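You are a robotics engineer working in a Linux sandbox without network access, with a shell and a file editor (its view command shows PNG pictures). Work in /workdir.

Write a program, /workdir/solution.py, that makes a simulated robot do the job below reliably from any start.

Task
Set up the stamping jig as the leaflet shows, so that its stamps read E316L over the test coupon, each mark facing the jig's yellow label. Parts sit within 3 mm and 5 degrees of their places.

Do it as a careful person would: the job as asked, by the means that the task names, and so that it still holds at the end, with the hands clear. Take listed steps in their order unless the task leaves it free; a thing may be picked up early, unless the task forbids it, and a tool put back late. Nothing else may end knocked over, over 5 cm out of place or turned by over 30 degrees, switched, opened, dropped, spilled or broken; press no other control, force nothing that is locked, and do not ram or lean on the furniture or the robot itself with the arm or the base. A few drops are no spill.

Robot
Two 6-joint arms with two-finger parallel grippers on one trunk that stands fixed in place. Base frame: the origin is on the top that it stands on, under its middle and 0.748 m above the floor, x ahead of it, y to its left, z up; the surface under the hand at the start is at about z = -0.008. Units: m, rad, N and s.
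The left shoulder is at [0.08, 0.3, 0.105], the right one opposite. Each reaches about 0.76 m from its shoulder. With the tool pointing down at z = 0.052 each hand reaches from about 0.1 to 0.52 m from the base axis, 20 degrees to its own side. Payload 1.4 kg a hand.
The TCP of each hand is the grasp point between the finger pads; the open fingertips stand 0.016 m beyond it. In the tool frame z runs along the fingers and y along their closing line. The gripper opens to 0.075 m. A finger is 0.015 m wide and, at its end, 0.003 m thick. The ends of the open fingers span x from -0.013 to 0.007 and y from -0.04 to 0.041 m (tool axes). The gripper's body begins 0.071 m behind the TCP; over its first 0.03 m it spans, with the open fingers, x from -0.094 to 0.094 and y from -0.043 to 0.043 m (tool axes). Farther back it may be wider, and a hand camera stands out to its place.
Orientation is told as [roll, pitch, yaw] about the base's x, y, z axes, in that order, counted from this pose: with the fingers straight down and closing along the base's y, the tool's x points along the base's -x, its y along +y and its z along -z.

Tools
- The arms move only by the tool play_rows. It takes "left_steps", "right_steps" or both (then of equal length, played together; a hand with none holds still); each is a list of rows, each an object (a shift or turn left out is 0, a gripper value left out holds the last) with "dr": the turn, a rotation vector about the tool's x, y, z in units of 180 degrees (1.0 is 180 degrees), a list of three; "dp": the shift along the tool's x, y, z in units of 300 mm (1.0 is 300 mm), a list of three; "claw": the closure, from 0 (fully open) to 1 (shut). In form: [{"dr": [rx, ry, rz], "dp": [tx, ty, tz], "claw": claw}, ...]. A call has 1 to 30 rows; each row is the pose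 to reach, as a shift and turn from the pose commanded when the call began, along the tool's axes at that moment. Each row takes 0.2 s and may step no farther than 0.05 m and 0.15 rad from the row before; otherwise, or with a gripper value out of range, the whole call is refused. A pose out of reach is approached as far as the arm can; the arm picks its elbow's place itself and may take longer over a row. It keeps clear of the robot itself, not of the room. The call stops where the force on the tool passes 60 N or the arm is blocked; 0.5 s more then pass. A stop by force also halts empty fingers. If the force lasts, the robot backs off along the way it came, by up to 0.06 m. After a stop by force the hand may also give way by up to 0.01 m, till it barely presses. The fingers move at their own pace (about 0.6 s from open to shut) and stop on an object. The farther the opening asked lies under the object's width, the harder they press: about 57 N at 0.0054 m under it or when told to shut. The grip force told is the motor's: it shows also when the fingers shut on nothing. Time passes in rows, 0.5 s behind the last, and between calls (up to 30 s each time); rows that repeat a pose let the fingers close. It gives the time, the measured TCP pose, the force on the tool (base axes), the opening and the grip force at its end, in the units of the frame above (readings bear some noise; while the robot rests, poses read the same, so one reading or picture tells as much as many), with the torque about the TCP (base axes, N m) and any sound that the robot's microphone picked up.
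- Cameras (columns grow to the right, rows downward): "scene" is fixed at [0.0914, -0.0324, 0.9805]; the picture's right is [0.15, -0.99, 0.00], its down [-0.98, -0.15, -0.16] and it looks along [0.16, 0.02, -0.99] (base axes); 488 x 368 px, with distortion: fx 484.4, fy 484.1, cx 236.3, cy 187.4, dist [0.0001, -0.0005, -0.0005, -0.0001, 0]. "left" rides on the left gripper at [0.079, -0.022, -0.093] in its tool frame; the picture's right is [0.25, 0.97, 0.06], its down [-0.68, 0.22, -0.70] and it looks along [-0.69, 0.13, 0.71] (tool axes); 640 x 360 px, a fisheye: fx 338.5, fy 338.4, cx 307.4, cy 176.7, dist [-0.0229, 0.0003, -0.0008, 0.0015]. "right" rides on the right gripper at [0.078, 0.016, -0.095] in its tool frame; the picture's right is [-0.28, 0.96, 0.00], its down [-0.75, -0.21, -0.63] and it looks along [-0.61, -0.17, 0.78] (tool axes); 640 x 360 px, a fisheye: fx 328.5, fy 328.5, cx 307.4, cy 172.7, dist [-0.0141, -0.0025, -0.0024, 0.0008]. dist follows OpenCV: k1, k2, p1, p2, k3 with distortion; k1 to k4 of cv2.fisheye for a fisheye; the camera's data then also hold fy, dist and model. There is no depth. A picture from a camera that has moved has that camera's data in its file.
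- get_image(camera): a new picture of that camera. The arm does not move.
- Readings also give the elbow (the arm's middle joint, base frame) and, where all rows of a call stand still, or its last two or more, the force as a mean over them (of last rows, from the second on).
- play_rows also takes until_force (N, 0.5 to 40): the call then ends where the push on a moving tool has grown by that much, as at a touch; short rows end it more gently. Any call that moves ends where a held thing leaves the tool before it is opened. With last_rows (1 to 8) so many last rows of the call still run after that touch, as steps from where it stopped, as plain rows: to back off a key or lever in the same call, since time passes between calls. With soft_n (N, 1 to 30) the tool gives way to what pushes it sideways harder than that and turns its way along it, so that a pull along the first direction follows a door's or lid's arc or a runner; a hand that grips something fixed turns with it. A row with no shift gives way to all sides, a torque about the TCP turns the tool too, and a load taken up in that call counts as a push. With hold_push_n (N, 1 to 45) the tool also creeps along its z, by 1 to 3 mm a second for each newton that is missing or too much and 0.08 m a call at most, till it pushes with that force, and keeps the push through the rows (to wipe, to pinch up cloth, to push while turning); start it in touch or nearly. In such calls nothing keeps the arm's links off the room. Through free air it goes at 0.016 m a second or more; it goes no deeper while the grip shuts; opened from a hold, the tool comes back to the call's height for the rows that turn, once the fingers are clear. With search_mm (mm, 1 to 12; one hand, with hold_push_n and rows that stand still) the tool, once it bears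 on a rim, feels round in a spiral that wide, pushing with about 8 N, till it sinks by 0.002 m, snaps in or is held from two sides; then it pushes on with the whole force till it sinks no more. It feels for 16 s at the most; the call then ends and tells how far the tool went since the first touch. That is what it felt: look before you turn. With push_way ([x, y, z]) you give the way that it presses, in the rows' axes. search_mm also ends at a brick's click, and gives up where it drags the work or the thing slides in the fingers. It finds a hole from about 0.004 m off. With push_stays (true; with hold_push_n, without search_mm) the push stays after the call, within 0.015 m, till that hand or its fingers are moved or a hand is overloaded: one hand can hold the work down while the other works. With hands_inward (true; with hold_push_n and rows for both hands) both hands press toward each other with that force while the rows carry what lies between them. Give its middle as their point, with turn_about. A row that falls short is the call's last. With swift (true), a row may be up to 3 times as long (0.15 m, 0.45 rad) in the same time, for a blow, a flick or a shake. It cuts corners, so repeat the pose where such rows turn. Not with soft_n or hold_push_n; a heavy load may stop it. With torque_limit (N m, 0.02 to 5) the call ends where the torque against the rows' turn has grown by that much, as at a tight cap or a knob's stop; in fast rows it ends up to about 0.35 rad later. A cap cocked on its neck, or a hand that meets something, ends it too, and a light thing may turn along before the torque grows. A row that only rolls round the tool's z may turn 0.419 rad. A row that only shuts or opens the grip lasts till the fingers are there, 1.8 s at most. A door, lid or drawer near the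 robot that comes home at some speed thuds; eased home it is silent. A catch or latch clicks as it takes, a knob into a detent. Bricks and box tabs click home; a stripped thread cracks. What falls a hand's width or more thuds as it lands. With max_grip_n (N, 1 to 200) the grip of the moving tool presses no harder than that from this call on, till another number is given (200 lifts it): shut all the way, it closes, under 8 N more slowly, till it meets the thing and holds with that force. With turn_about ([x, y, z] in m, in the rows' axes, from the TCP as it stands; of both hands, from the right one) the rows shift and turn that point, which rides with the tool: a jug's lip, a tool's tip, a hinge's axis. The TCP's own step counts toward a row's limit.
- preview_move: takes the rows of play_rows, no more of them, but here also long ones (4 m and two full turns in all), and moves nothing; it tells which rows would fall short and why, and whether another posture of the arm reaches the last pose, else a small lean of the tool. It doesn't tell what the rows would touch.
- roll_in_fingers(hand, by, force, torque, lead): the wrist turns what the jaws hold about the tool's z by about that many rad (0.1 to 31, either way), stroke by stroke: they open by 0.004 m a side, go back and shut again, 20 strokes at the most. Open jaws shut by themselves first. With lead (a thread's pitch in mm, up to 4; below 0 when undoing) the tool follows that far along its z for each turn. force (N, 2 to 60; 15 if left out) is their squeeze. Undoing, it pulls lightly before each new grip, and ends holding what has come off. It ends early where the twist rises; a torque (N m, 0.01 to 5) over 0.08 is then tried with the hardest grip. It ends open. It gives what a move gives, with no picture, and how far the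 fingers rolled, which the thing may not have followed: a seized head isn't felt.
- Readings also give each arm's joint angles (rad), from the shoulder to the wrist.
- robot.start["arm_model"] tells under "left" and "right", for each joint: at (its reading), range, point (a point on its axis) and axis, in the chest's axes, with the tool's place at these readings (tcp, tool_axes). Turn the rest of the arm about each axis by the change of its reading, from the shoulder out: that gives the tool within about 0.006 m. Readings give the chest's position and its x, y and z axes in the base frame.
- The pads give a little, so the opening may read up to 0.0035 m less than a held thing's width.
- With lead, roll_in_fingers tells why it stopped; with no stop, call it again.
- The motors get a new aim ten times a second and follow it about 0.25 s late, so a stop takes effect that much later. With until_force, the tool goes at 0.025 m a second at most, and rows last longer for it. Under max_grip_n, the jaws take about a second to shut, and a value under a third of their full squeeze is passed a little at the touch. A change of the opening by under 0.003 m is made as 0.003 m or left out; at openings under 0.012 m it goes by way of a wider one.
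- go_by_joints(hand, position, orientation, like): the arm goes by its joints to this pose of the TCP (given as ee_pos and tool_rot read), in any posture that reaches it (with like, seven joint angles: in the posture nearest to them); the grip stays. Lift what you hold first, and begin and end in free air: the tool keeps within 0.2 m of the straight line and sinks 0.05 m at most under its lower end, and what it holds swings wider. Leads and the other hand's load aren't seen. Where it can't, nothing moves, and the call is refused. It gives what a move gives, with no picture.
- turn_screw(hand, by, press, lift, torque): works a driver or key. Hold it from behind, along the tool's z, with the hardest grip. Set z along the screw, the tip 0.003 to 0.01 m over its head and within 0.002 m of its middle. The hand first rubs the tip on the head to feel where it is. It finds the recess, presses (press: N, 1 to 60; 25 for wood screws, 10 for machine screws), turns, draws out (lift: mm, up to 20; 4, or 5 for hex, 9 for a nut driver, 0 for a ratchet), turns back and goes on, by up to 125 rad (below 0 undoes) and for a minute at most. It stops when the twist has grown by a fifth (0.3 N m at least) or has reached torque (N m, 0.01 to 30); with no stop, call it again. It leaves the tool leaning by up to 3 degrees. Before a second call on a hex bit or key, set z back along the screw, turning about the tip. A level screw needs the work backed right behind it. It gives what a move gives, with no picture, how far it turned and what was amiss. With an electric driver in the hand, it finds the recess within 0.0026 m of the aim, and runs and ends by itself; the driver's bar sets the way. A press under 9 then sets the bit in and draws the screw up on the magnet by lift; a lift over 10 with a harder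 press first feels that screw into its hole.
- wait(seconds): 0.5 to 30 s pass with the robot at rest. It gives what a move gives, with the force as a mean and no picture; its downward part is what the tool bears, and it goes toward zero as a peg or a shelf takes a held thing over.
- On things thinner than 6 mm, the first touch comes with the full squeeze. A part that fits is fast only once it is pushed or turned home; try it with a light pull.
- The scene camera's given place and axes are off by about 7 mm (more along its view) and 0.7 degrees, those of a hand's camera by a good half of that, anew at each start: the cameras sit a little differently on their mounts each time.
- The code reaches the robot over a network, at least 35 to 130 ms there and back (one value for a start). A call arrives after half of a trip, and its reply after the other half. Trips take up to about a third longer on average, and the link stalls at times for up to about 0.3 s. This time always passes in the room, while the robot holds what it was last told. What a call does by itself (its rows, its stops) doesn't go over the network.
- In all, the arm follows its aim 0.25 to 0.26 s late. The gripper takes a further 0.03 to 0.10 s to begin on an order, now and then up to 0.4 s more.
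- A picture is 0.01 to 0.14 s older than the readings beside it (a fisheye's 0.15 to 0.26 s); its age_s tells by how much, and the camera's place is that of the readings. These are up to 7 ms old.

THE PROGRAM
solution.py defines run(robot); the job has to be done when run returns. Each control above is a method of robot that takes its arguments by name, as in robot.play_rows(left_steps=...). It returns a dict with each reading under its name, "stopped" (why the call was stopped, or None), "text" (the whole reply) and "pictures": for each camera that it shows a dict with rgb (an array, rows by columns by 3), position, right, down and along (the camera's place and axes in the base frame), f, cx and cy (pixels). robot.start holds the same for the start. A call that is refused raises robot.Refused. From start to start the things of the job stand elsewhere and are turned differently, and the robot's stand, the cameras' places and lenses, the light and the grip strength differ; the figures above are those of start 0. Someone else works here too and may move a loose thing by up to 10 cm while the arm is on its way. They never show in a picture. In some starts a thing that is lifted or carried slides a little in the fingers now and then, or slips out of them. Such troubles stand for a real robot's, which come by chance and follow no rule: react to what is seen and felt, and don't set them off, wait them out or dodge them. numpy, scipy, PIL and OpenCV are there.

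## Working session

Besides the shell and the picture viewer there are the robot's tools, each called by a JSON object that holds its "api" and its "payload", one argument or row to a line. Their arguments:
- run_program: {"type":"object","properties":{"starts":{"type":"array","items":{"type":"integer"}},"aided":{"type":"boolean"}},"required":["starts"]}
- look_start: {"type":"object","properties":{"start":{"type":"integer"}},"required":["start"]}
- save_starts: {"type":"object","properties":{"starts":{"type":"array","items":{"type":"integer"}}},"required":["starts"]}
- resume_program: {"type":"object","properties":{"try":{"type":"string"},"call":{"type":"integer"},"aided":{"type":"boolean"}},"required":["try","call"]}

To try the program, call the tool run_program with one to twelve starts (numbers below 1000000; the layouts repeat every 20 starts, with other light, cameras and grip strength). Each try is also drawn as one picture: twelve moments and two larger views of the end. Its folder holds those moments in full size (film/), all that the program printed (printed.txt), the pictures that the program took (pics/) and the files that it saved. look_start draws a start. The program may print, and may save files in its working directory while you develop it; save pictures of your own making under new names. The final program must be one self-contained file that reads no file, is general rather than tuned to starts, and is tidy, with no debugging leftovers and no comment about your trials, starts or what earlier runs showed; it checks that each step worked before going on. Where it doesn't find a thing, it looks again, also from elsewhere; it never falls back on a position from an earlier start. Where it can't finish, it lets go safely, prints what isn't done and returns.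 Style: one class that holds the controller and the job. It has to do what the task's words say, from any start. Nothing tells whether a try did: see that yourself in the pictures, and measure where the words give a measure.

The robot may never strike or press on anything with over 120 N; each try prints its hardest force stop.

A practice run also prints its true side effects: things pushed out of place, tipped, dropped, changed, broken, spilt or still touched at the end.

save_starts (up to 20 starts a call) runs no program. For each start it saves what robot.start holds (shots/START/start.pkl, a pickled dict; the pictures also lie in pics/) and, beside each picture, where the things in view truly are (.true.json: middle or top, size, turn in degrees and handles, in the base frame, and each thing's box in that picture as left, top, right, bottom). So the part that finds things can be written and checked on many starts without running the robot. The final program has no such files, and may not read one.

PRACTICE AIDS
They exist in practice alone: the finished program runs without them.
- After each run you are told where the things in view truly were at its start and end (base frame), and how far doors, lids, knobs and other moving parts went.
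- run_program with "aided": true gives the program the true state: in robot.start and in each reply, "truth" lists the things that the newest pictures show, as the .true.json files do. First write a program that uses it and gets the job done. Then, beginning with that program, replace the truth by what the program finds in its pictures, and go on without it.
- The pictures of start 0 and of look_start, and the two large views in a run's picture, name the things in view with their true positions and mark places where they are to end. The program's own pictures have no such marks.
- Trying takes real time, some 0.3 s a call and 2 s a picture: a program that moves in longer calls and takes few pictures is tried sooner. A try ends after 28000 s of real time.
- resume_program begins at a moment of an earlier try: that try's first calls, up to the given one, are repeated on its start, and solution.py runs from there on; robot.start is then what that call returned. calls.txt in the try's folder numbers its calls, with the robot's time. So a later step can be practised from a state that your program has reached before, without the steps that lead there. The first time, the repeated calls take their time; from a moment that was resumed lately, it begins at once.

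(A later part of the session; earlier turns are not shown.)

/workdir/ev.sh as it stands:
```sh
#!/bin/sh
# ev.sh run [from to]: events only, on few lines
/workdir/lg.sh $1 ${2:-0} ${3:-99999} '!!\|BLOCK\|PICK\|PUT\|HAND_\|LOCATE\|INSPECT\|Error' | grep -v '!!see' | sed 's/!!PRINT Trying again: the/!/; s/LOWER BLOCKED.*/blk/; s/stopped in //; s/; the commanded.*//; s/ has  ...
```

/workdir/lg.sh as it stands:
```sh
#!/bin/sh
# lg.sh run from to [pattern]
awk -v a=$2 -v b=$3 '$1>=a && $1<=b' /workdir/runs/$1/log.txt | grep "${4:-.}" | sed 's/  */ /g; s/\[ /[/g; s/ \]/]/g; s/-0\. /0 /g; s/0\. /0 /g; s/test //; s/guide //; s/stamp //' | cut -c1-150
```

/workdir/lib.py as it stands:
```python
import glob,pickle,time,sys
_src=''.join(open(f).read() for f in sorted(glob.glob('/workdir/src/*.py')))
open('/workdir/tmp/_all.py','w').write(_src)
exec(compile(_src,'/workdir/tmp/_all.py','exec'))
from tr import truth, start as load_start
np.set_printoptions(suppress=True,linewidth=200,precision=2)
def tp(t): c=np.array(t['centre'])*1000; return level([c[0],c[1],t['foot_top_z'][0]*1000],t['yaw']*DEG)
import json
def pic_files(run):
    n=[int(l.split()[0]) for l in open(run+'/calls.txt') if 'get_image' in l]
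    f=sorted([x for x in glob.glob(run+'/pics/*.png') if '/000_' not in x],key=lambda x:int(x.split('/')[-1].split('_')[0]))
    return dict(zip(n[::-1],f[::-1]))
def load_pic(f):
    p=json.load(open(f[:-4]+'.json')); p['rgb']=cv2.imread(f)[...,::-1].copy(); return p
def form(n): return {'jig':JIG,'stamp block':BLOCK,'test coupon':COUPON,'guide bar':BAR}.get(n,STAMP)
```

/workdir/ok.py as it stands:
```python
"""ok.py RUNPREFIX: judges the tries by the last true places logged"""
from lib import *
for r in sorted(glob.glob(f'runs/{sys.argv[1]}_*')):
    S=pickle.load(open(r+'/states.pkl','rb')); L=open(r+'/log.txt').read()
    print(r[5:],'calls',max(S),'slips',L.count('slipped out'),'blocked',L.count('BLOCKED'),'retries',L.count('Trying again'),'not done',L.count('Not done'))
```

{"api": "run_program", "payload": {
  "starts": [50,51,52,53,54,55,56,57,58,59]
}}

```text
start 50: the program ran to its end; ended at 728 s after 377 calls; force stops 0; side effects: none; picture: runs/026_start50/film.png
truly, at the start (base frame, m): stamping jig base middle [0.298, 0.032, 0.034], turned -176.0 degrees; test coupon middle [0.261, 0.196, 0.025], turned 114.0 degrees; guide bar middle [0.316, 0.226, 0.03], turned 113.0 degrees; green stamp middle [0.313, -0.263, 0.046], turned 86.0 degrees; white stamp middle [0.319, -0.168, 0.046], turned 85.0 degrees; blue stamp middle [0.239, -0.258, 0.046], turned 86.0 degrees; yellow stamp middle [0.242, -0.21, 0.046], turned 180.0 degrees; red stamp middle [0.249, -0.115, 0.046], turned 86.0 degrees; pink stamp middle [0.316, -0.215, 0.046], turned -94.0 degrees; turntable base middle [0.487, 0.4, 0.049], turned -134.0 degrees; guide board middle [0.282, 0.202, 0.01], turned -85.0 degrees; stamp block middle [0.281, -0.189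, 0.016], turned -94.0 degrees; orange stamp middle [0.323, -0.121, 0.046], turned -94.0 degrees; purple stamp middle [0.246, -0.163, 0.046], turned -94.0 degrees; leaflet middle [0.56, -0.062, 0.132], turned -87.0 degrees; blanket middle [0.265, 0.61, 0.021], its own corners [[0.183, 0.601, 0.003], [0.29, 0.545, 0.001], [0.357, 0.522, 0.001], [0.314, 0.702, 0.001]], 18% lying open
truly, at the end (base frame, m): stamping jig base middle [0.298, 0.032, 0.034], turned -176.0 degrees; test coupon middle [0.298, 0.032, 0.035], turned -176.0 degrees; guide bar middle [0.298, 0.032, 0.051], turned -176.0 degrees; green stamp middle [0.277, 0.031, 0.082], turned -176.0 degrees; white stamp middle [0.256, 0.03, 0.082], turned -176.0 degrees; blue stamp middle [0.319, 0.034, 0.082], turned -177.0 degrees; yellow stamp middle [0.298, 0.032, 0.082], turned -176.0 degrees; red stamp middle [0.34, 0.035, 0.082], turned -175.0 degrees; pink stamp middle [0.316, -0.215, 0.046], turned -94.0 degrees; guide board middle [0.282, 0.202, 0.01], turned -85.0 degrees; blanket middle [0.265, 0.61, 0.021], its own corners [[0.183, 0.601, 0.003], [0.29, 0.545, 0.001], [0.357, 0.522, 0.001], [0.314, 0.702, 0.001]], 18% lying open; purple stamp middle [0.246, -0.163, 0.046], turned -94.0 degrees; stamp block middle [0.281, -0.189, 0.016], turned -94.0 degrees; turntable base middle [0.487, 0.4, 0.049], turned -134.0 degrees; orange stamp middle [0.323, -0.121, 0.046], turned -94.0 degrees

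start 51: the program ran to its end; ended at 1012 s after 485 calls; force stops 0; side effects: none; picture: runs/026_start51/film.png
truly, at the start (base frame, m): stamping jig base middle [0.292, 0.074, 0.024], turned -21.0 degrees; test coupon middle [0.229, 0.262, 0.016], turned -84.0 degrees; guide bar middle [0.292, 0.268, 0.021], turned 105.0 degrees; green stamp middle [0.346, -0.245, 0.036], turned 94.0 degrees; white stamp middle [0.34, -0.155, 0.036], turned -81.0 degrees; blue stamp middle [0.276, -0.25, 0.036], turned 94.0 degrees; yellow stamp middle [0.273, -0.205, 0.036], turned 94.0 degrees; red stamp middle [0.267, -0.115, 0.036], turned 6.0 degrees; pink stamp middle [0.343, -0.2, 0.036], turned -86.0 degrees; guide board middle [0.271, 0.261, 0.001], turned -91.0 degrees; stamp block middle [0.307, -0.18, 0.007], turned -86.0 degrees; purple stamp middle [0.27, -0.16, 0.036], turned -86.0 degrees; turntable base middle [0.424, 0.466, 0.035], turned -93.0 degrees; orange stamp middle [0.337, -0.11, 0.036], turned -86.0 degrees; leaflet middle [0.57, -0.024, 0.124], turned -74.0 degrees; blanket middle [0.279, 0.668, 0.013], its own corners [[0.197, 0.657, -0.005], [0.306, 0.605, -0.008], [0.374, 0.584, -0.008], [0.324, 0.762, -0.008]], 18% lying open
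truly, at the end (base frame, m): stamping jig base middle [0.292, 0.074, 0.024], turned -21.0 degrees; test coupon middle [0.292, 0.073, 0.025], turned -21.0 degrees; guide bar middle [0.292, 0.074, 0.041], turned 159.0 degrees; green stamp middle [0.311, 0.067, 0.07], turned -21.0 degrees; white stamp middle [0.33, 0.06, 0.07], turned -21.0 degrees; blue stamp middle [0.273, 0.081, 0.07], turned -21.0 degrees; yellow stamp middle [0.292, 0.074, 0.07], turned -20.0 degrees; red stamp middle [0.255, 0.088, 0.07], turned -22.0 degrees; guide board middle [0.271, 0.261, 0.001], turned -91.0 degrees; turntable base middle [0.424, 0.466, 0.035], turned -93.0 degrees; pink stamp middle [0.343, -0.2, 0.036], turned -86.0 degrees; purple stamp middle [0.27, -0.16, 0.036], turned -86.0 degrees; stamp block middle [0.307, -0.18, 0.007], turned -86.0 degrees; blanket middle [0.279, 0.668, 0.013], its own corners [[0.197, 0.657, -0.005], [0.306, 0.605, -0.008], [0.374, 0.584, -0.008], [0.324, 0.762, -0.008]], 18% lying open; orange stamp middle [0.337, -0.11, 0.036], turned -86.0 degrees

start 52: the program ran to its end; ended at 819 s after 406 calls; force stops 0; side effects: none; picture: runs/026_start52/film.png
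truly, at the start (base frame, m): stamping jig base middle [0.315, 0.067, 0.026], turned -70.0 degrees; test coupon middle [0.228, 0.271, 0.019], turned 99.0 degrees; guide bar middle [0.313, 0.266, 0.024], turned 75.0 degrees; green stamp middle [0.409, -0.183, 0.038], turned 111.0 degrees; white stamp middle [0.326, -0.166, 0.038], turned 111.0 degrees; blue stamp middle [0.294, -0.08, 0.038], turned 111.0 degrees; yellow stamp middle [0.376, -0.098, 0.038], turned 111.0 degrees; red stamp middle [0.342, -0.209, 0.038], turned 111.0 degrees; pink stamp middle [0.393, -0.14, 0.038], turned -69.0 degrees; guide board middle [0.269, 0.278, 0.003], turned -81.0 degrees; stamp block middle [0.351, -0.132, 0.008], turned -69.0 degrees; purple stamp middle [0.31, -0.123, 0.038], turned -69.0 degrees; leaflet middle [0.579, 0.149, 0.126], turned -76.0 degrees; orange stamp middle [0.36, -0.055, 0.038], turned -69.0 degrees; turntable base middle [0.443, 0.538, 0.04], turned -113.0 degrees; blanket middle [0.21, 0.658, 0.015], its own corners [[0.131, 0.637, -0.004], [0.246, 0.598, -0.006], [0.315, 0.586, -0.006], [0.244, 0.756, -0.006]], 18% lying open
truly, at the end (base frame, m): stamping jig base middle [0.315, 0.067, 0.026], turned -70.0 degrees; test coupon middle [0.315, 0.067, 0.027], turned 110.0 degrees; guide bar middle [0.315, 0.067, 0.043], turned -70.0 degrees; green stamp middle [0.322, 0.048, 0.072], turned -69.0 degrees; white stamp middle [0.329, 0.029, 0.072], turned -70.0 degrees; blue stamp middle [0.308, 0.086, 0.072], turned -70.0 degrees; yellow stamp middle [0.315, 0.068, 0.072], turned -70.0 degrees; red stamp middle [0.301, 0.105, 0.072], turned -70.0 degrees; guide board middle [0.269, 0.278, 0.003], turned -81.0 degrees; turntable base middle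 [0.443, 0.538, 0.04], turned -113.0 degrees; blanket middle [0.21, 0.658, 0.015], its own corners [[0.131, 0.637, -0.004], [0.246, 0.598, -0.006], [0.315, 0.586, -0.006], [0.244, 0.756, -0.006]], 18% lying open; purple stamp middle [0.31, -0.123, 0.038], turned -69.0 degrees; stamp block middle [0.351, -0.132, 0.008], turned -69.0 degrees; pink stamp middle [0.393, -0.14, 0.038], turned -69.0 degrees; orange stamp middle [0.36, -0.055, 0.038], turned -69.0 degrees; leaflet middle [0.579, 0.149, 0.126], turned -76.0 degrees

start 53: the program ran to its end; ended at 774 s after 398 calls; force stops 0; side effects: none; picture: runs/026_start53/film.png
truly, at the start (base frame, m): stamping jig base middle [0.292, 0.054, 0.034], turned 25.0 degrees; test coupon middle [0.239, 0.249, 0.026], turned -80.0 degrees; guide bar middle [0.295, 0.264, 0.032], turned 107.0 degrees; green stamp middle [0.281, -0.232, 0.046], turned 91.0 degrees; white stamp middle [0.353, -0.135, 0.046], turned 86.0 degrees; blue stamp middle [0.355, -0.231, 0.046], turned 91.0 degrees; yellow stamp middle [0.28, -0.184, 0.046], turned 91.0 degrees; red stamp middle [0.278, -0.089, 0.046], turned 91.0 degrees; pink stamp middle [0.354, -0.183, 0.046], turned -89.0 degrees; guide board middle [0.276, 0.256, 0.01], turned -80.0 degrees; turntable base middle [0.432, 0.429, 0.043], turned -56.0 degrees; stamp block middle [0.316, -0.16, 0.016], turned -89.0 degrees; purple stamp middle [0.279, -0.137, 0.046], turned -89.0 degrees; orange stamp middle [0.352, -0.088, 0.046], turned -89.0 degrees; leaflet middle [0.59, 0.111, 0.132], turned -90.0 degrees; blanket middle [0.301, 0.657, 0.021], its own corners [[0.219, 0.649, 0.003], [0.326, 0.592, 0.001], [0.392, 0.568, 0.001], [0.351,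 0.748, 0.001]], 18% lying open
truly, at the end (base frame, m): stamping jig base middle [0.292, 0.054, 0.034], turned 25.0 degrees; test coupon middle [0.292, 0.054, 0.035], turned 25.0 degrees; guide bar middle [0.292, 0.054, 0.052], turned 25.0 degrees; green stamp middle [0.311, 0.063, 0.082], turned 25.0 degrees; white stamp middle [0.33, 0.071, 0.082], turned 25.0 degrees; blue stamp middle [0.272, 0.045, 0.082], turned 25.0 degrees; yellow stamp middle [0.292, 0.054, 0.082], turned 25.0 degrees; red stamp middle [0.253, 0.036, 0.082], turned 24.0 degrees; guide board middle [0.276, 0.256, 0.01], turned -80.0 degrees; turntable base middle [0.432, 0.429, 0.043], turned -56.0 degrees; pink stamp middle [0.353, -0.183, 0.046], turned -89.0 degrees; purple stamp middle [0.278, -0.137, 0.046], turned -89.0 degrees; stamp block middle [0.316, -0.16, 0.016], turned -89.0 degrees; blanket middle [0.301, 0.657, 0.021], its own corners [[0.219, 0.649, 0.003], [0.326, 0.592, 0.001], [0.392, 0.568, 0.001], [0.351, 0.748, 0.001]], 18% lying open; orange stamp middle [0.351, -0.088, 0.046], turned -89.0 degrees

start 54: the program crashed; ended at 1767 s after 1000 calls; force stops 0; side effects: st yellow is still touched; picture: runs/026_start54/film.png
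truly, at the start (base frame, m): stamping jig base middle [0.251, -0.038, 0.031], turned 147.0 degrees; test coupon middle [0.248, 0.173, 0.024], turned 88.0 degrees; guide bar middle [0.315, 0.149, 0.029], turned 96.0 degrees; green stamp middle [0.387, -0.282, 0.042], turned 104.0 degrees; white stamp middle [0.367, -0.196, 0.042], turned 10.0 degrees; blue stamp middle [0.321, -0.298, 0.042], turned 103.0 degrees; yellow stamp middle [0.29, -0.169, 0.042], turned 104.0 degrees; red stamp middle [0.31, -0.255, 0.042], turned 104.0 degrees; pink stamp middle [0.377, -0.239, 0.042], turned -76.0 degrees; turntable base middle [0.423, 0.364, 0.046], turned -54.0 degrees; stamp block middle [0.338, -0.225, 0.014], turned -76.0 degrees; purple stamp middle [0.3, -0.212, 0.042], turned -76.0 degrees; orange stamp middle [0.356, -0.153, 0.042], turned -76.0 degrees; guide board middle [0.288, 0.172, 0.009], turned -92.0 degrees; blanket middle [0.271, 0.59, 0.021], its own corners [[0.189, 0.578, 0.002], [0.299, 0.527, 0.0], [0.367, 0.507, 0.0], [0.315, 0.684, 0.0]], 18% lying open; leaflet middle [0.611, 0.017, 0.132], turned -82.0 degrees
truly, at the end (base frame, m): stamping jig base middle [0.251, -0.038, 0.031], turned 147.0 degrees; test coupon middle [0.251, -0.038, 0.032], turned 146.0 degrees; guide bar middle [0.237, -0.025, 0.063], turned 146.0 degrees; green stamp middle [0.387, -0.281, 0.042], turned 104.0 degrees; white stamp middle [0.367, -0.196, 0.042], turned 104.0 degrees; blue stamp middle [0.321, -0.298, 0.042], turned 103.0 degrees; yellow stamp middle [0.255, -0.037, 0.101], turned -34.0 degrees; red stamp middle [0.31, -0.255, 0.042], turned 104.0 degrees; orange stamp middle [0.356, -0.153, 0.042], turned -76.0 degrees; purple stamp middle [0.3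, -0.212, 0.042], turned -76.0 degrees; stamp block middle [0.338, -0.226, 0.014], turned -76.0 degrees; guide board middle [0.288, 0.172, 0.009], turned -92.0 degrees; blanket middle [0.271, 0.59, 0.021], its own corners [[0.189, 0.578, 0.002], [0.299, 0.527, 0.0], [0.367, 0.507, 0.0], [0.315, 0.684, 0.0]], 18% lying open; pink stamp middle [0.377, -0.239, 0.042], turned -78.0 degrees; turntable base middle [0.423, 0.364, 0.046], turned -54.0 degrees; leaflet middle [0.611, 0.017, 0.132], turned -82.0 degrees
call cap

start 55: the program ran to its end; ended at 868 s after 434 calls; force stops 0; side effects: none; picture: runs/026_start55/film.png
truly, at the start (base frame, m): stamping jig base middle [0.251, 0.091, 0.025], turned 142.0 degrees; test coupon middle [0.24, 0.296, 0.018], turned 92.0 degrees; guide bar middle [0.32, 0.277, 0.023], turned 92.0 degrees; green stamp middle [0.304, -0.133, 0.036], turned 110.0 degrees; white stamp middle [0.355, -0.074, 0.036], turned 107.0 degrees; blue stamp middle [0.279, -0.052, 0.036], turned 107.0 degrees; yellow stamp middle [0.379, -0.155, 0.036], turned -69.0 degrees; red stamp middle [0.316, -0.174, 0.036], turned 102.0 degrees; leaflet middle [0.545, 0.208, 0.127], turned -77.0 degrees; guide board middle [0.271, 0.296, 0.004], turned -91.0 degrees; pink stamp middle [0.367, -0.115, 0.036], turned -73.0 degrees; stamp block middle [0.329, -0.104, 0.008], turned -73.0 degrees; turntable base middle [0.409, 0.508, 0.043], turned -86.0 degrees; purple stamp middle [0.292, -0.093, 0.036], turned -73.0 degrees; orange stamp middle [0.342, -0.034, 0.036], turned -73.0 degrees
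truly, at the end (base frame, m): stamping jig base middle [0.251, 0.091, 0.025], turned 142.0 degrees; test coupon middle [0.252, 0.091, 0.025], turned 142.0 degrees; guide bar middle [0.252, 0.091, 0.04], turned 142.0 degrees; green stamp middle [0.237, 0.102, 0.068], turned 142.0 degrees; white stamp middle [0.222, 0.114, 0.068], turned 142.0 degrees; blue stamp middle [0.267, 0.079, 0.068], turned 142.0 degrees; yellow stamp middle [0.252, 0.091, 0.068], turned 142.0 degrees; red stamp middle [0.281, 0.067, 0.068], turned 142.0 degrees; guide board middle [0.271, 0.296, 0.004], turned -91.0 degrees; turntable base middle [0.409, 0.508, 0.043], turned -86.0 degrees; blanket middle [0.157, 0.684, 0.016], its own corners [[0.078, 0.661, -0.003], [0.194, 0.626, -0.005], [0.264, 0.616, -0.005], [0.188, 0.784, -0.005]], 18% lying open; purple stamp middle [0.292, -0.093, 0.036], turned -73.0 degrees; pink stamp middle [0.367, -0.115, 0.036], turned -73.0 degrees; stamp block middle [0.329, -0.104, 0.008], turned -73.0 degrees; leaflet middle [0.545, 0.208, 0.127], turned -77.0 degrees; orange stamp middle [0.343, -0.034, 0.036], turned -74.0 degrees

start 56: the program ran to its end; ended at 751 s after 347 calls; force stops 0; side effects: none; picture: runs/026_start56/film.png
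truly, at the start (base frame, m): stamping jig base middle [0.288, 0.133, 0.032], turned -166.0 degrees; test coupon middle [0.215, 0.309, 0.022], turned 106.0 degrees; guide bar middle [0.266, 0.337, 0.027], turned 107.0 degrees; green stamp middle [0.303, -0.062, 0.044], turned 107.0 degrees; white stamp middle [0.317, -0.107, 0.044], turned 107.0 degrees; blue stamp middle [0.275, 0.028, 0.044], turned 107.0 degrees; yellow stamp middle [0.359, 0.005, 0.044], turned 107.0 degrees; red stamp middle [0.387, -0.085, 0.044], turned 107.0 degrees; leaflet middle [0.554, 0.172, 0.13], turned -69.0 degrees; orange stamp middle [0.345, 0.05, 0.044], turned -73.0 degrees; guide board middle [0.24, 0.329, 0.007], turned -69.0 degrees; pink stamp middle [0.373, -0.04, 0.044], turned -73.0 degrees; purple stamp middle [0.289, -0.017, 0.044], turned -73.0 degrees; stamp block middle [0.331, -0.028, 0.013], turned -73.0 degrees; turntable base middle [0.31, 0.617, 0.041], turned -64.0 degrees
truly, at the end (base frame, m): stamping jig base middle [0.288, 0.133, 0.032], turned -166.0 degrees; test coupon middle [0.288, 0.133, 0.032], turned -167.0 degrees; guide bar middle [0.288, 0.133, 0.049], turned -166.0 degrees; green stamp middle [0.268, 0.129, 0.079], turned -166.0 degrees; white stamp middle [0.247, 0.123, 0.079], turned -166.0 degrees; blue stamp middle [0.308, 0.138, 0.079], turned -166.0 degrees; yellow stamp middle [0.288, 0.133, 0.079], turned -167.0 degrees; red stamp middle [0.328, 0.144, 0.079], turned -166.0 degrees; guide board middle [0.24, 0.329, 0.007], turned -69.0 degrees; turntable base middle [0.31, 0.617, 0.041], turned -64.0 degrees; orange stamp middle [0.345, 0.05, 0.044], turned -73.0 degrees; leaflet middle [0.554, 0.172, 0.13], turned -69.0 degrees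; blanket middle [0.122, 0.755, 0.019], its own corners [[0.044, 0.728, 0.001], [0.161, 0.697, -0.002], [0.231, 0.689, -0.001], [0.15, 0.855, -0.002]], 18% lying open; purple stamp middle [0.289, -0.017, 0.044], turned -73.0 degrees; pink stamp middle [0.373, -0.04, 0.044], turned -73.0 degrees; stamp block middle [0.331, -0.028, 0.013], turned -73.0 degrees

start 57: the program ran to its end; ended at 788 s after 410 calls; force stops 0; side effects: none; picture: runs/026_start57/film.png
truly, at the start (base frame, m): stamping jig base middle [0.312, 0.017, 0.028], turned 17.0 degrees; test coupon middle [0.269, 0.193, 0.019], turned 93.0 degrees; guide bar middle [0.347, 0.19, 0.025], turned 89.0 degrees; green stamp middle [0.267, -0.135, 0.04], turned 74.0 degrees; white stamp middle [0.238, -0.274, 0.04], turned 78.0 degrees; blue stamp middle [0.31, -0.289, 0.04], turned 85.0 degrees; yellow stamp middle [0.248, -0.227, 0.04], turned -15.0 degrees; red stamp middle [0.329, -0.196, 0.04], turned -107.0 degrees; pink stamp middle [0.32, -0.242, 0.04], turned -102.0 degrees; guide board middle [0.31, 0.196, 0.004], turned -87.0 degrees; orange stamp middle [0.339, -0.15, 0.04], turned -102.0 degrees; stamp block middle [0.289, -0.212, 0.01], turned -102.0 degrees; turntable base middle [0.533, 0.345, 0.043], turned -148.0 degrees; purple stamp middle [0.258, -0.181, 0.04], turned -102.0 degrees; blanket middle [0.333, 0.586, 0.016], its own corners [[0.25, 0.585, -0.003], [0.352, 0.52, -0.005], [0.417, 0.491, -0.005], [0.389, 0.673, -0.005]], 18% lying open; leaflet middle [0.575, 0.001, 0.127], turned -101.0 degrees
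truly, at the end (base frame, m): stamping jig base middle [0.312, 0.017, 0.028], turned 17.0 degrees; test coupon middle [0.312, 0.017, 0.029], turned -164.0 degrees; guide bar middle [0.312, 0.017, 0.046], turned -163.0 degrees; green stamp middle [0.332, 0.023, 0.076], turned 17.0 degrees; white stamp middle [0.352, 0.029, 0.076], turned 17.0 degrees; blue stamp middle [0.292, 0.01, 0.076], turned 17.0 degrees; yellow stamp middle [0.312, 0.017, 0.076], turned 17.0 degrees; red stamp middle [0.272, 0.004, 0.076], turned 16.0 degrees; pink stamp middle [0.32, -0.242, 0.04], turned -102.0 degrees; blanket middle [0.333, 0.586, 0.016], its own corners [[0.25, 0.585, -0.003], [0.352, 0.52, -0.005], [0.417, 0.491, -0.005], [0.389, 0.673, -0.005]], 18% lying open; stamp block middle [0.289, -0.212, 0.01], turned -102.0 degrees; purple stamp middle [0.258, -0.181, 0.04], turned -102.0 degrees; guide board middle [0.31, 0.196, 0.004], turned -87.0 degrees; orange stamp middle [0.339, -0.15, 0.04], turned -102.0 degrees; turntable base middle [0.533, 0.345, 0.043], turned -148.0 degrees

start 58: the program ran to its end; ended at 913 s after 431 calls; force stops 0; side effects: none; picture: runs/026_start58/film.png
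truly, at the start (base frame, m): stamping jig base middle [0.304, 0.059, 0.029], turned -43.0 degrees; test coupon middle [0.269, 0.279, 0.021], turned -139.0 degrees; guide bar middle [0.364, 0.249, 0.029], turned 100.0 degrees; green stamp middle [0.322, -0.119, 0.041], turned 94.0 degrees; white stamp middle [0.256, -0.168, 0.041], turned 94.0 degrees; blue stamp middle [0.26, -0.212, 0.041], turned 94.0 degrees; yellow stamp middle [0.328, -0.207, 0.041], turned 94.0 degrees; red stamp middle [0.25, -0.08, 0.041], turned 94.0 degrees; guide board middle [0.313, 0.269, 0.008], turned -93.0 degrees; pink stamp middle [0.325, -0.163, 0.041], turned -86.0 degrees; stamp block middle [0.289, -0.144, 0.012], turned -86.0 degrees; turntable base middle [0.541, 0.43, 0.041], turned -113.0 degrees; purple stamp middle [0.253, -0.124, 0.041], turned -86.0 degrees; orange stamp middle [0.319, -0.075, 0.041], turned -86.0 degrees; leaflet middle [0.55, 0.003, 0.13], turned -105.0 degrees; blanket middle [0.341, 0.673, 0.019], its own corners [[0.259, 0.672, 0.001], [0.361, 0.607, -0.002], [0.425, 0.578, -0.001], [0.398, 0.76, -0.002]], 18% lying open
truly, at the end (base frame, m): stamping jig base middle [0.304, 0.059, 0.029], turned -43.0 degrees; test coupon middle [0.305, 0.059, 0.03], turned 137.0 degrees; guide bar middle [0.304, 0.059, 0.046], turned 137.0 degrees; green stamp middle [0.319, 0.045, 0.074], turned -43.0 degrees; white stamp middle [0.333, 0.032, 0.074], turned -44.0 degrees; blue stamp middle [0.29, 0.072, 0.074], turned -43.0 degrees; yellow stamp middle [0.304, 0.059, 0.074], turned -42.0 degrees; red stamp middle [0.276, 0.085, 0.074], turned -44.0 degrees; guide board middle [0.313, 0.269, 0.008], turned -93.0 degrees; pink stamp middle [0.325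, -0.163, 0.041], turned -86.0 degrees; purple stamp middle [0.253, -0.124, 0.041], turned -86.0 degrees; stamp block middle [0.289, -0.144, 0.012], turned -86.0 degrees; blanket middle [0.341, 0.673, 0.019], its own corners [[0.259, 0.672, 0.001], [0.361, 0.607, -0.002], [0.425, 0.578, -0.001], [0.398, 0.76, -0.002]], 18% lying open; turntable base middle [0.541, 0.43, 0.041], turned -113.0 degrees; orange stamp middle [0.319, -0.075, 0.041], turned -86.0 degrees

start 59: the program ran to its end; ended at 777 s after 382 calls; force stops 0; side effects: none; picture: runs/026_start59/film.png
truly, at the start (base frame, m): stamping jig base middle [0.238, -0.002, 0.028], turned -4.0 degrees; test coupon middle [0.267, 0.261, 0.021], turned -109.0 degrees; guide bar middle [0.337, 0.227, 0.026], turned 80.0 degrees; green stamp middle [0.205, -0.111, 0.039], turned 69.0 degrees; white stamp middle [0.25, -0.173, 0.039], turned 69.0 degrees; blue stamp middle [0.22, -0.251, 0.039], turned 69.0 degrees; yellow stamp middle [0.16, -0.228, 0.039], turned 69.0 degrees; red stamp middle [0.175, -0.189, 0.039], turned 69.0 degrees; pink stamp middle [0.235, -0.212, 0.039], turned -111.0 degrees; guide board middle [0.307, 0.249, 0.007], turned -106.0 degrees; stamp block middle [0.212, -0.181, 0.012], turned -111.0 degrees; orange stamp middle [0.265, -0.134, 0.039], turned -111.0 degrees; turntable base middle [0.555, 0.346, 0.042], turned -139.0 degrees; purple stamp middle [0.19, -0.15, 0.039], turned -111.0 degrees; leaflet middle [0.474, -0.119, 0.13], turned -90.0 degrees; blanket middle [0.431, 0.605, 0.019], its own corners [[0.35, 0.621, 0.001], [0.436, 0.536, -0.001], [0.493, 0.494, -0.001], [0.504, 0.678, -0.001]], 18% lying open
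truly, at the end (base frame, m): stamping jig base middle [0.238, -0.002, 0.028], turned -4.0 degrees; test coupon middle [0.238, -0.002, 0.028], turned 176.0 degrees; guide bar middle [0.238, -0.002, 0.043], turned -4.0 degrees; green stamp middle [0.257, -0.004, 0.07], turned -3.0 degrees; white stamp middle [0.275, -0.005, 0.07], turned -4.0 degrees; blue stamp middle [0.219, -0.001, 0.07], turned -3.0 degrees; yellow stamp middle [0.238, -0.002, 0.07], turned -4.0 degrees; red stamp middle [0.201, 0.0, 0.07], turned -3.0 degrees; pink stamp middle [0.235, -0.212, 0.039], turned -111.0 degrees; guide board middle [0.307, 0.249, 0.007], turned -106.0 degrees; stamp block middle [0.212, -0.181, 0.012], turned -111.0 degrees; purple stamp middle [0.19, -0.15, 0.039], turned -111.0 degrees; orange stamp middle [0.265, -0.134, 0.039], turned -111.0 degrees; blanket middle [0.431, 0.605, 0.019], its own corners [[0.35, 0.621, 0.001], [0.436, 0.536, -0.001], [0.493, 0.494, -0.001], [0.504, 0.678, -0.001]], 18% lying open; turntable base middle [0.555, 0.346, 0.042], turned -139.0 degrees; leaflet middle [0.474, -0.119, 0.13], turned -90.0 degrees
```

```bash
cd /workdir && ./ev.sh 026_start54 | head -150; python3 ok.py 026
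```

```text
 6 LOCATE jig| 41 LOCATE block| 59 LOCATE bar| 69 LOCATE coupon| 76 PICK coupon| 91 PUT coupon pocket| 106 blk| 113 blk| 125 blk| 133 blk| 140 blk| 153 blk| 165 blk| 203 PICK bar| 217 PUT bar pins| 234 blk| 241 blk| 264 blk| 270 blk| 284 blk| 297 blk| 323 blk| 349 blk| 354 ! jig is not where it was.| 354 LOCATE jig| 501 ! jig was not found.| 501 LOCATE jig| 554 LOCATE block| 563 PICK L| 577 PUT L hole 4| 583 ! jig is not where it was.| 583 LOCATE jig| 591 PUT L hole 4| 683 blk| 739 !!PRINT Trying again: something is in the way of the right hand.| 740 PUT L hole 4| 746 ! jig is not where it was.| 746 LOCATE jig| 754 PUT L slot 2| 777 PICK 1| 793 PUT 1 hole 2| 827 !!PRINT Trying again: something is in the way of the right hand.| 828 PUT 1 hole 2| 860 !!PRINT Trying again: something is in the way of the right hand.| 861 PUT 1 slot 7| 879 PICK 6| 892 PUT 6 hole 3| 900 ! jig is not where it was.| 900 LOCATE jig| 908 PUT 6 hole 3| 915 ! jig is not where it was.| 915 LOCATE jig| 923 PUT 6 slot 0| 927 ! block is not where it was.| 927 LOCATE block| 934 PUT 6 slot 0| 949 PICK 1| 966 PUT 1 hole 2|

026_start50 calls 375 slips 0 blocked 1 retries 0 not done 0
026_start51 calls 483 slips 0 blocked 3 retries 0 not done 0
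026_start52 calls 404 slips 0 blocked 0 retries 1 not done 0
026_start53 calls 396 slips 0 blocked 1 retries 0 not done 0
026_start54 calls 994 slips 0 blocked 16 retries 10 not done 0
026_start55 calls 432 slips 1 blocked 0 retries 2 not done 0
026_start56 calls 345 slips 0 blocked 2 retries 0 not done 0
026_start57 calls 408 slips 0 blocked 0 retries 0 not done 0
026_start58 calls 429 slips 0 blocked 0 retries 0 not done 0
026_start59 calls 380 slips 0 blocked 1 retries 0 not done 0
```

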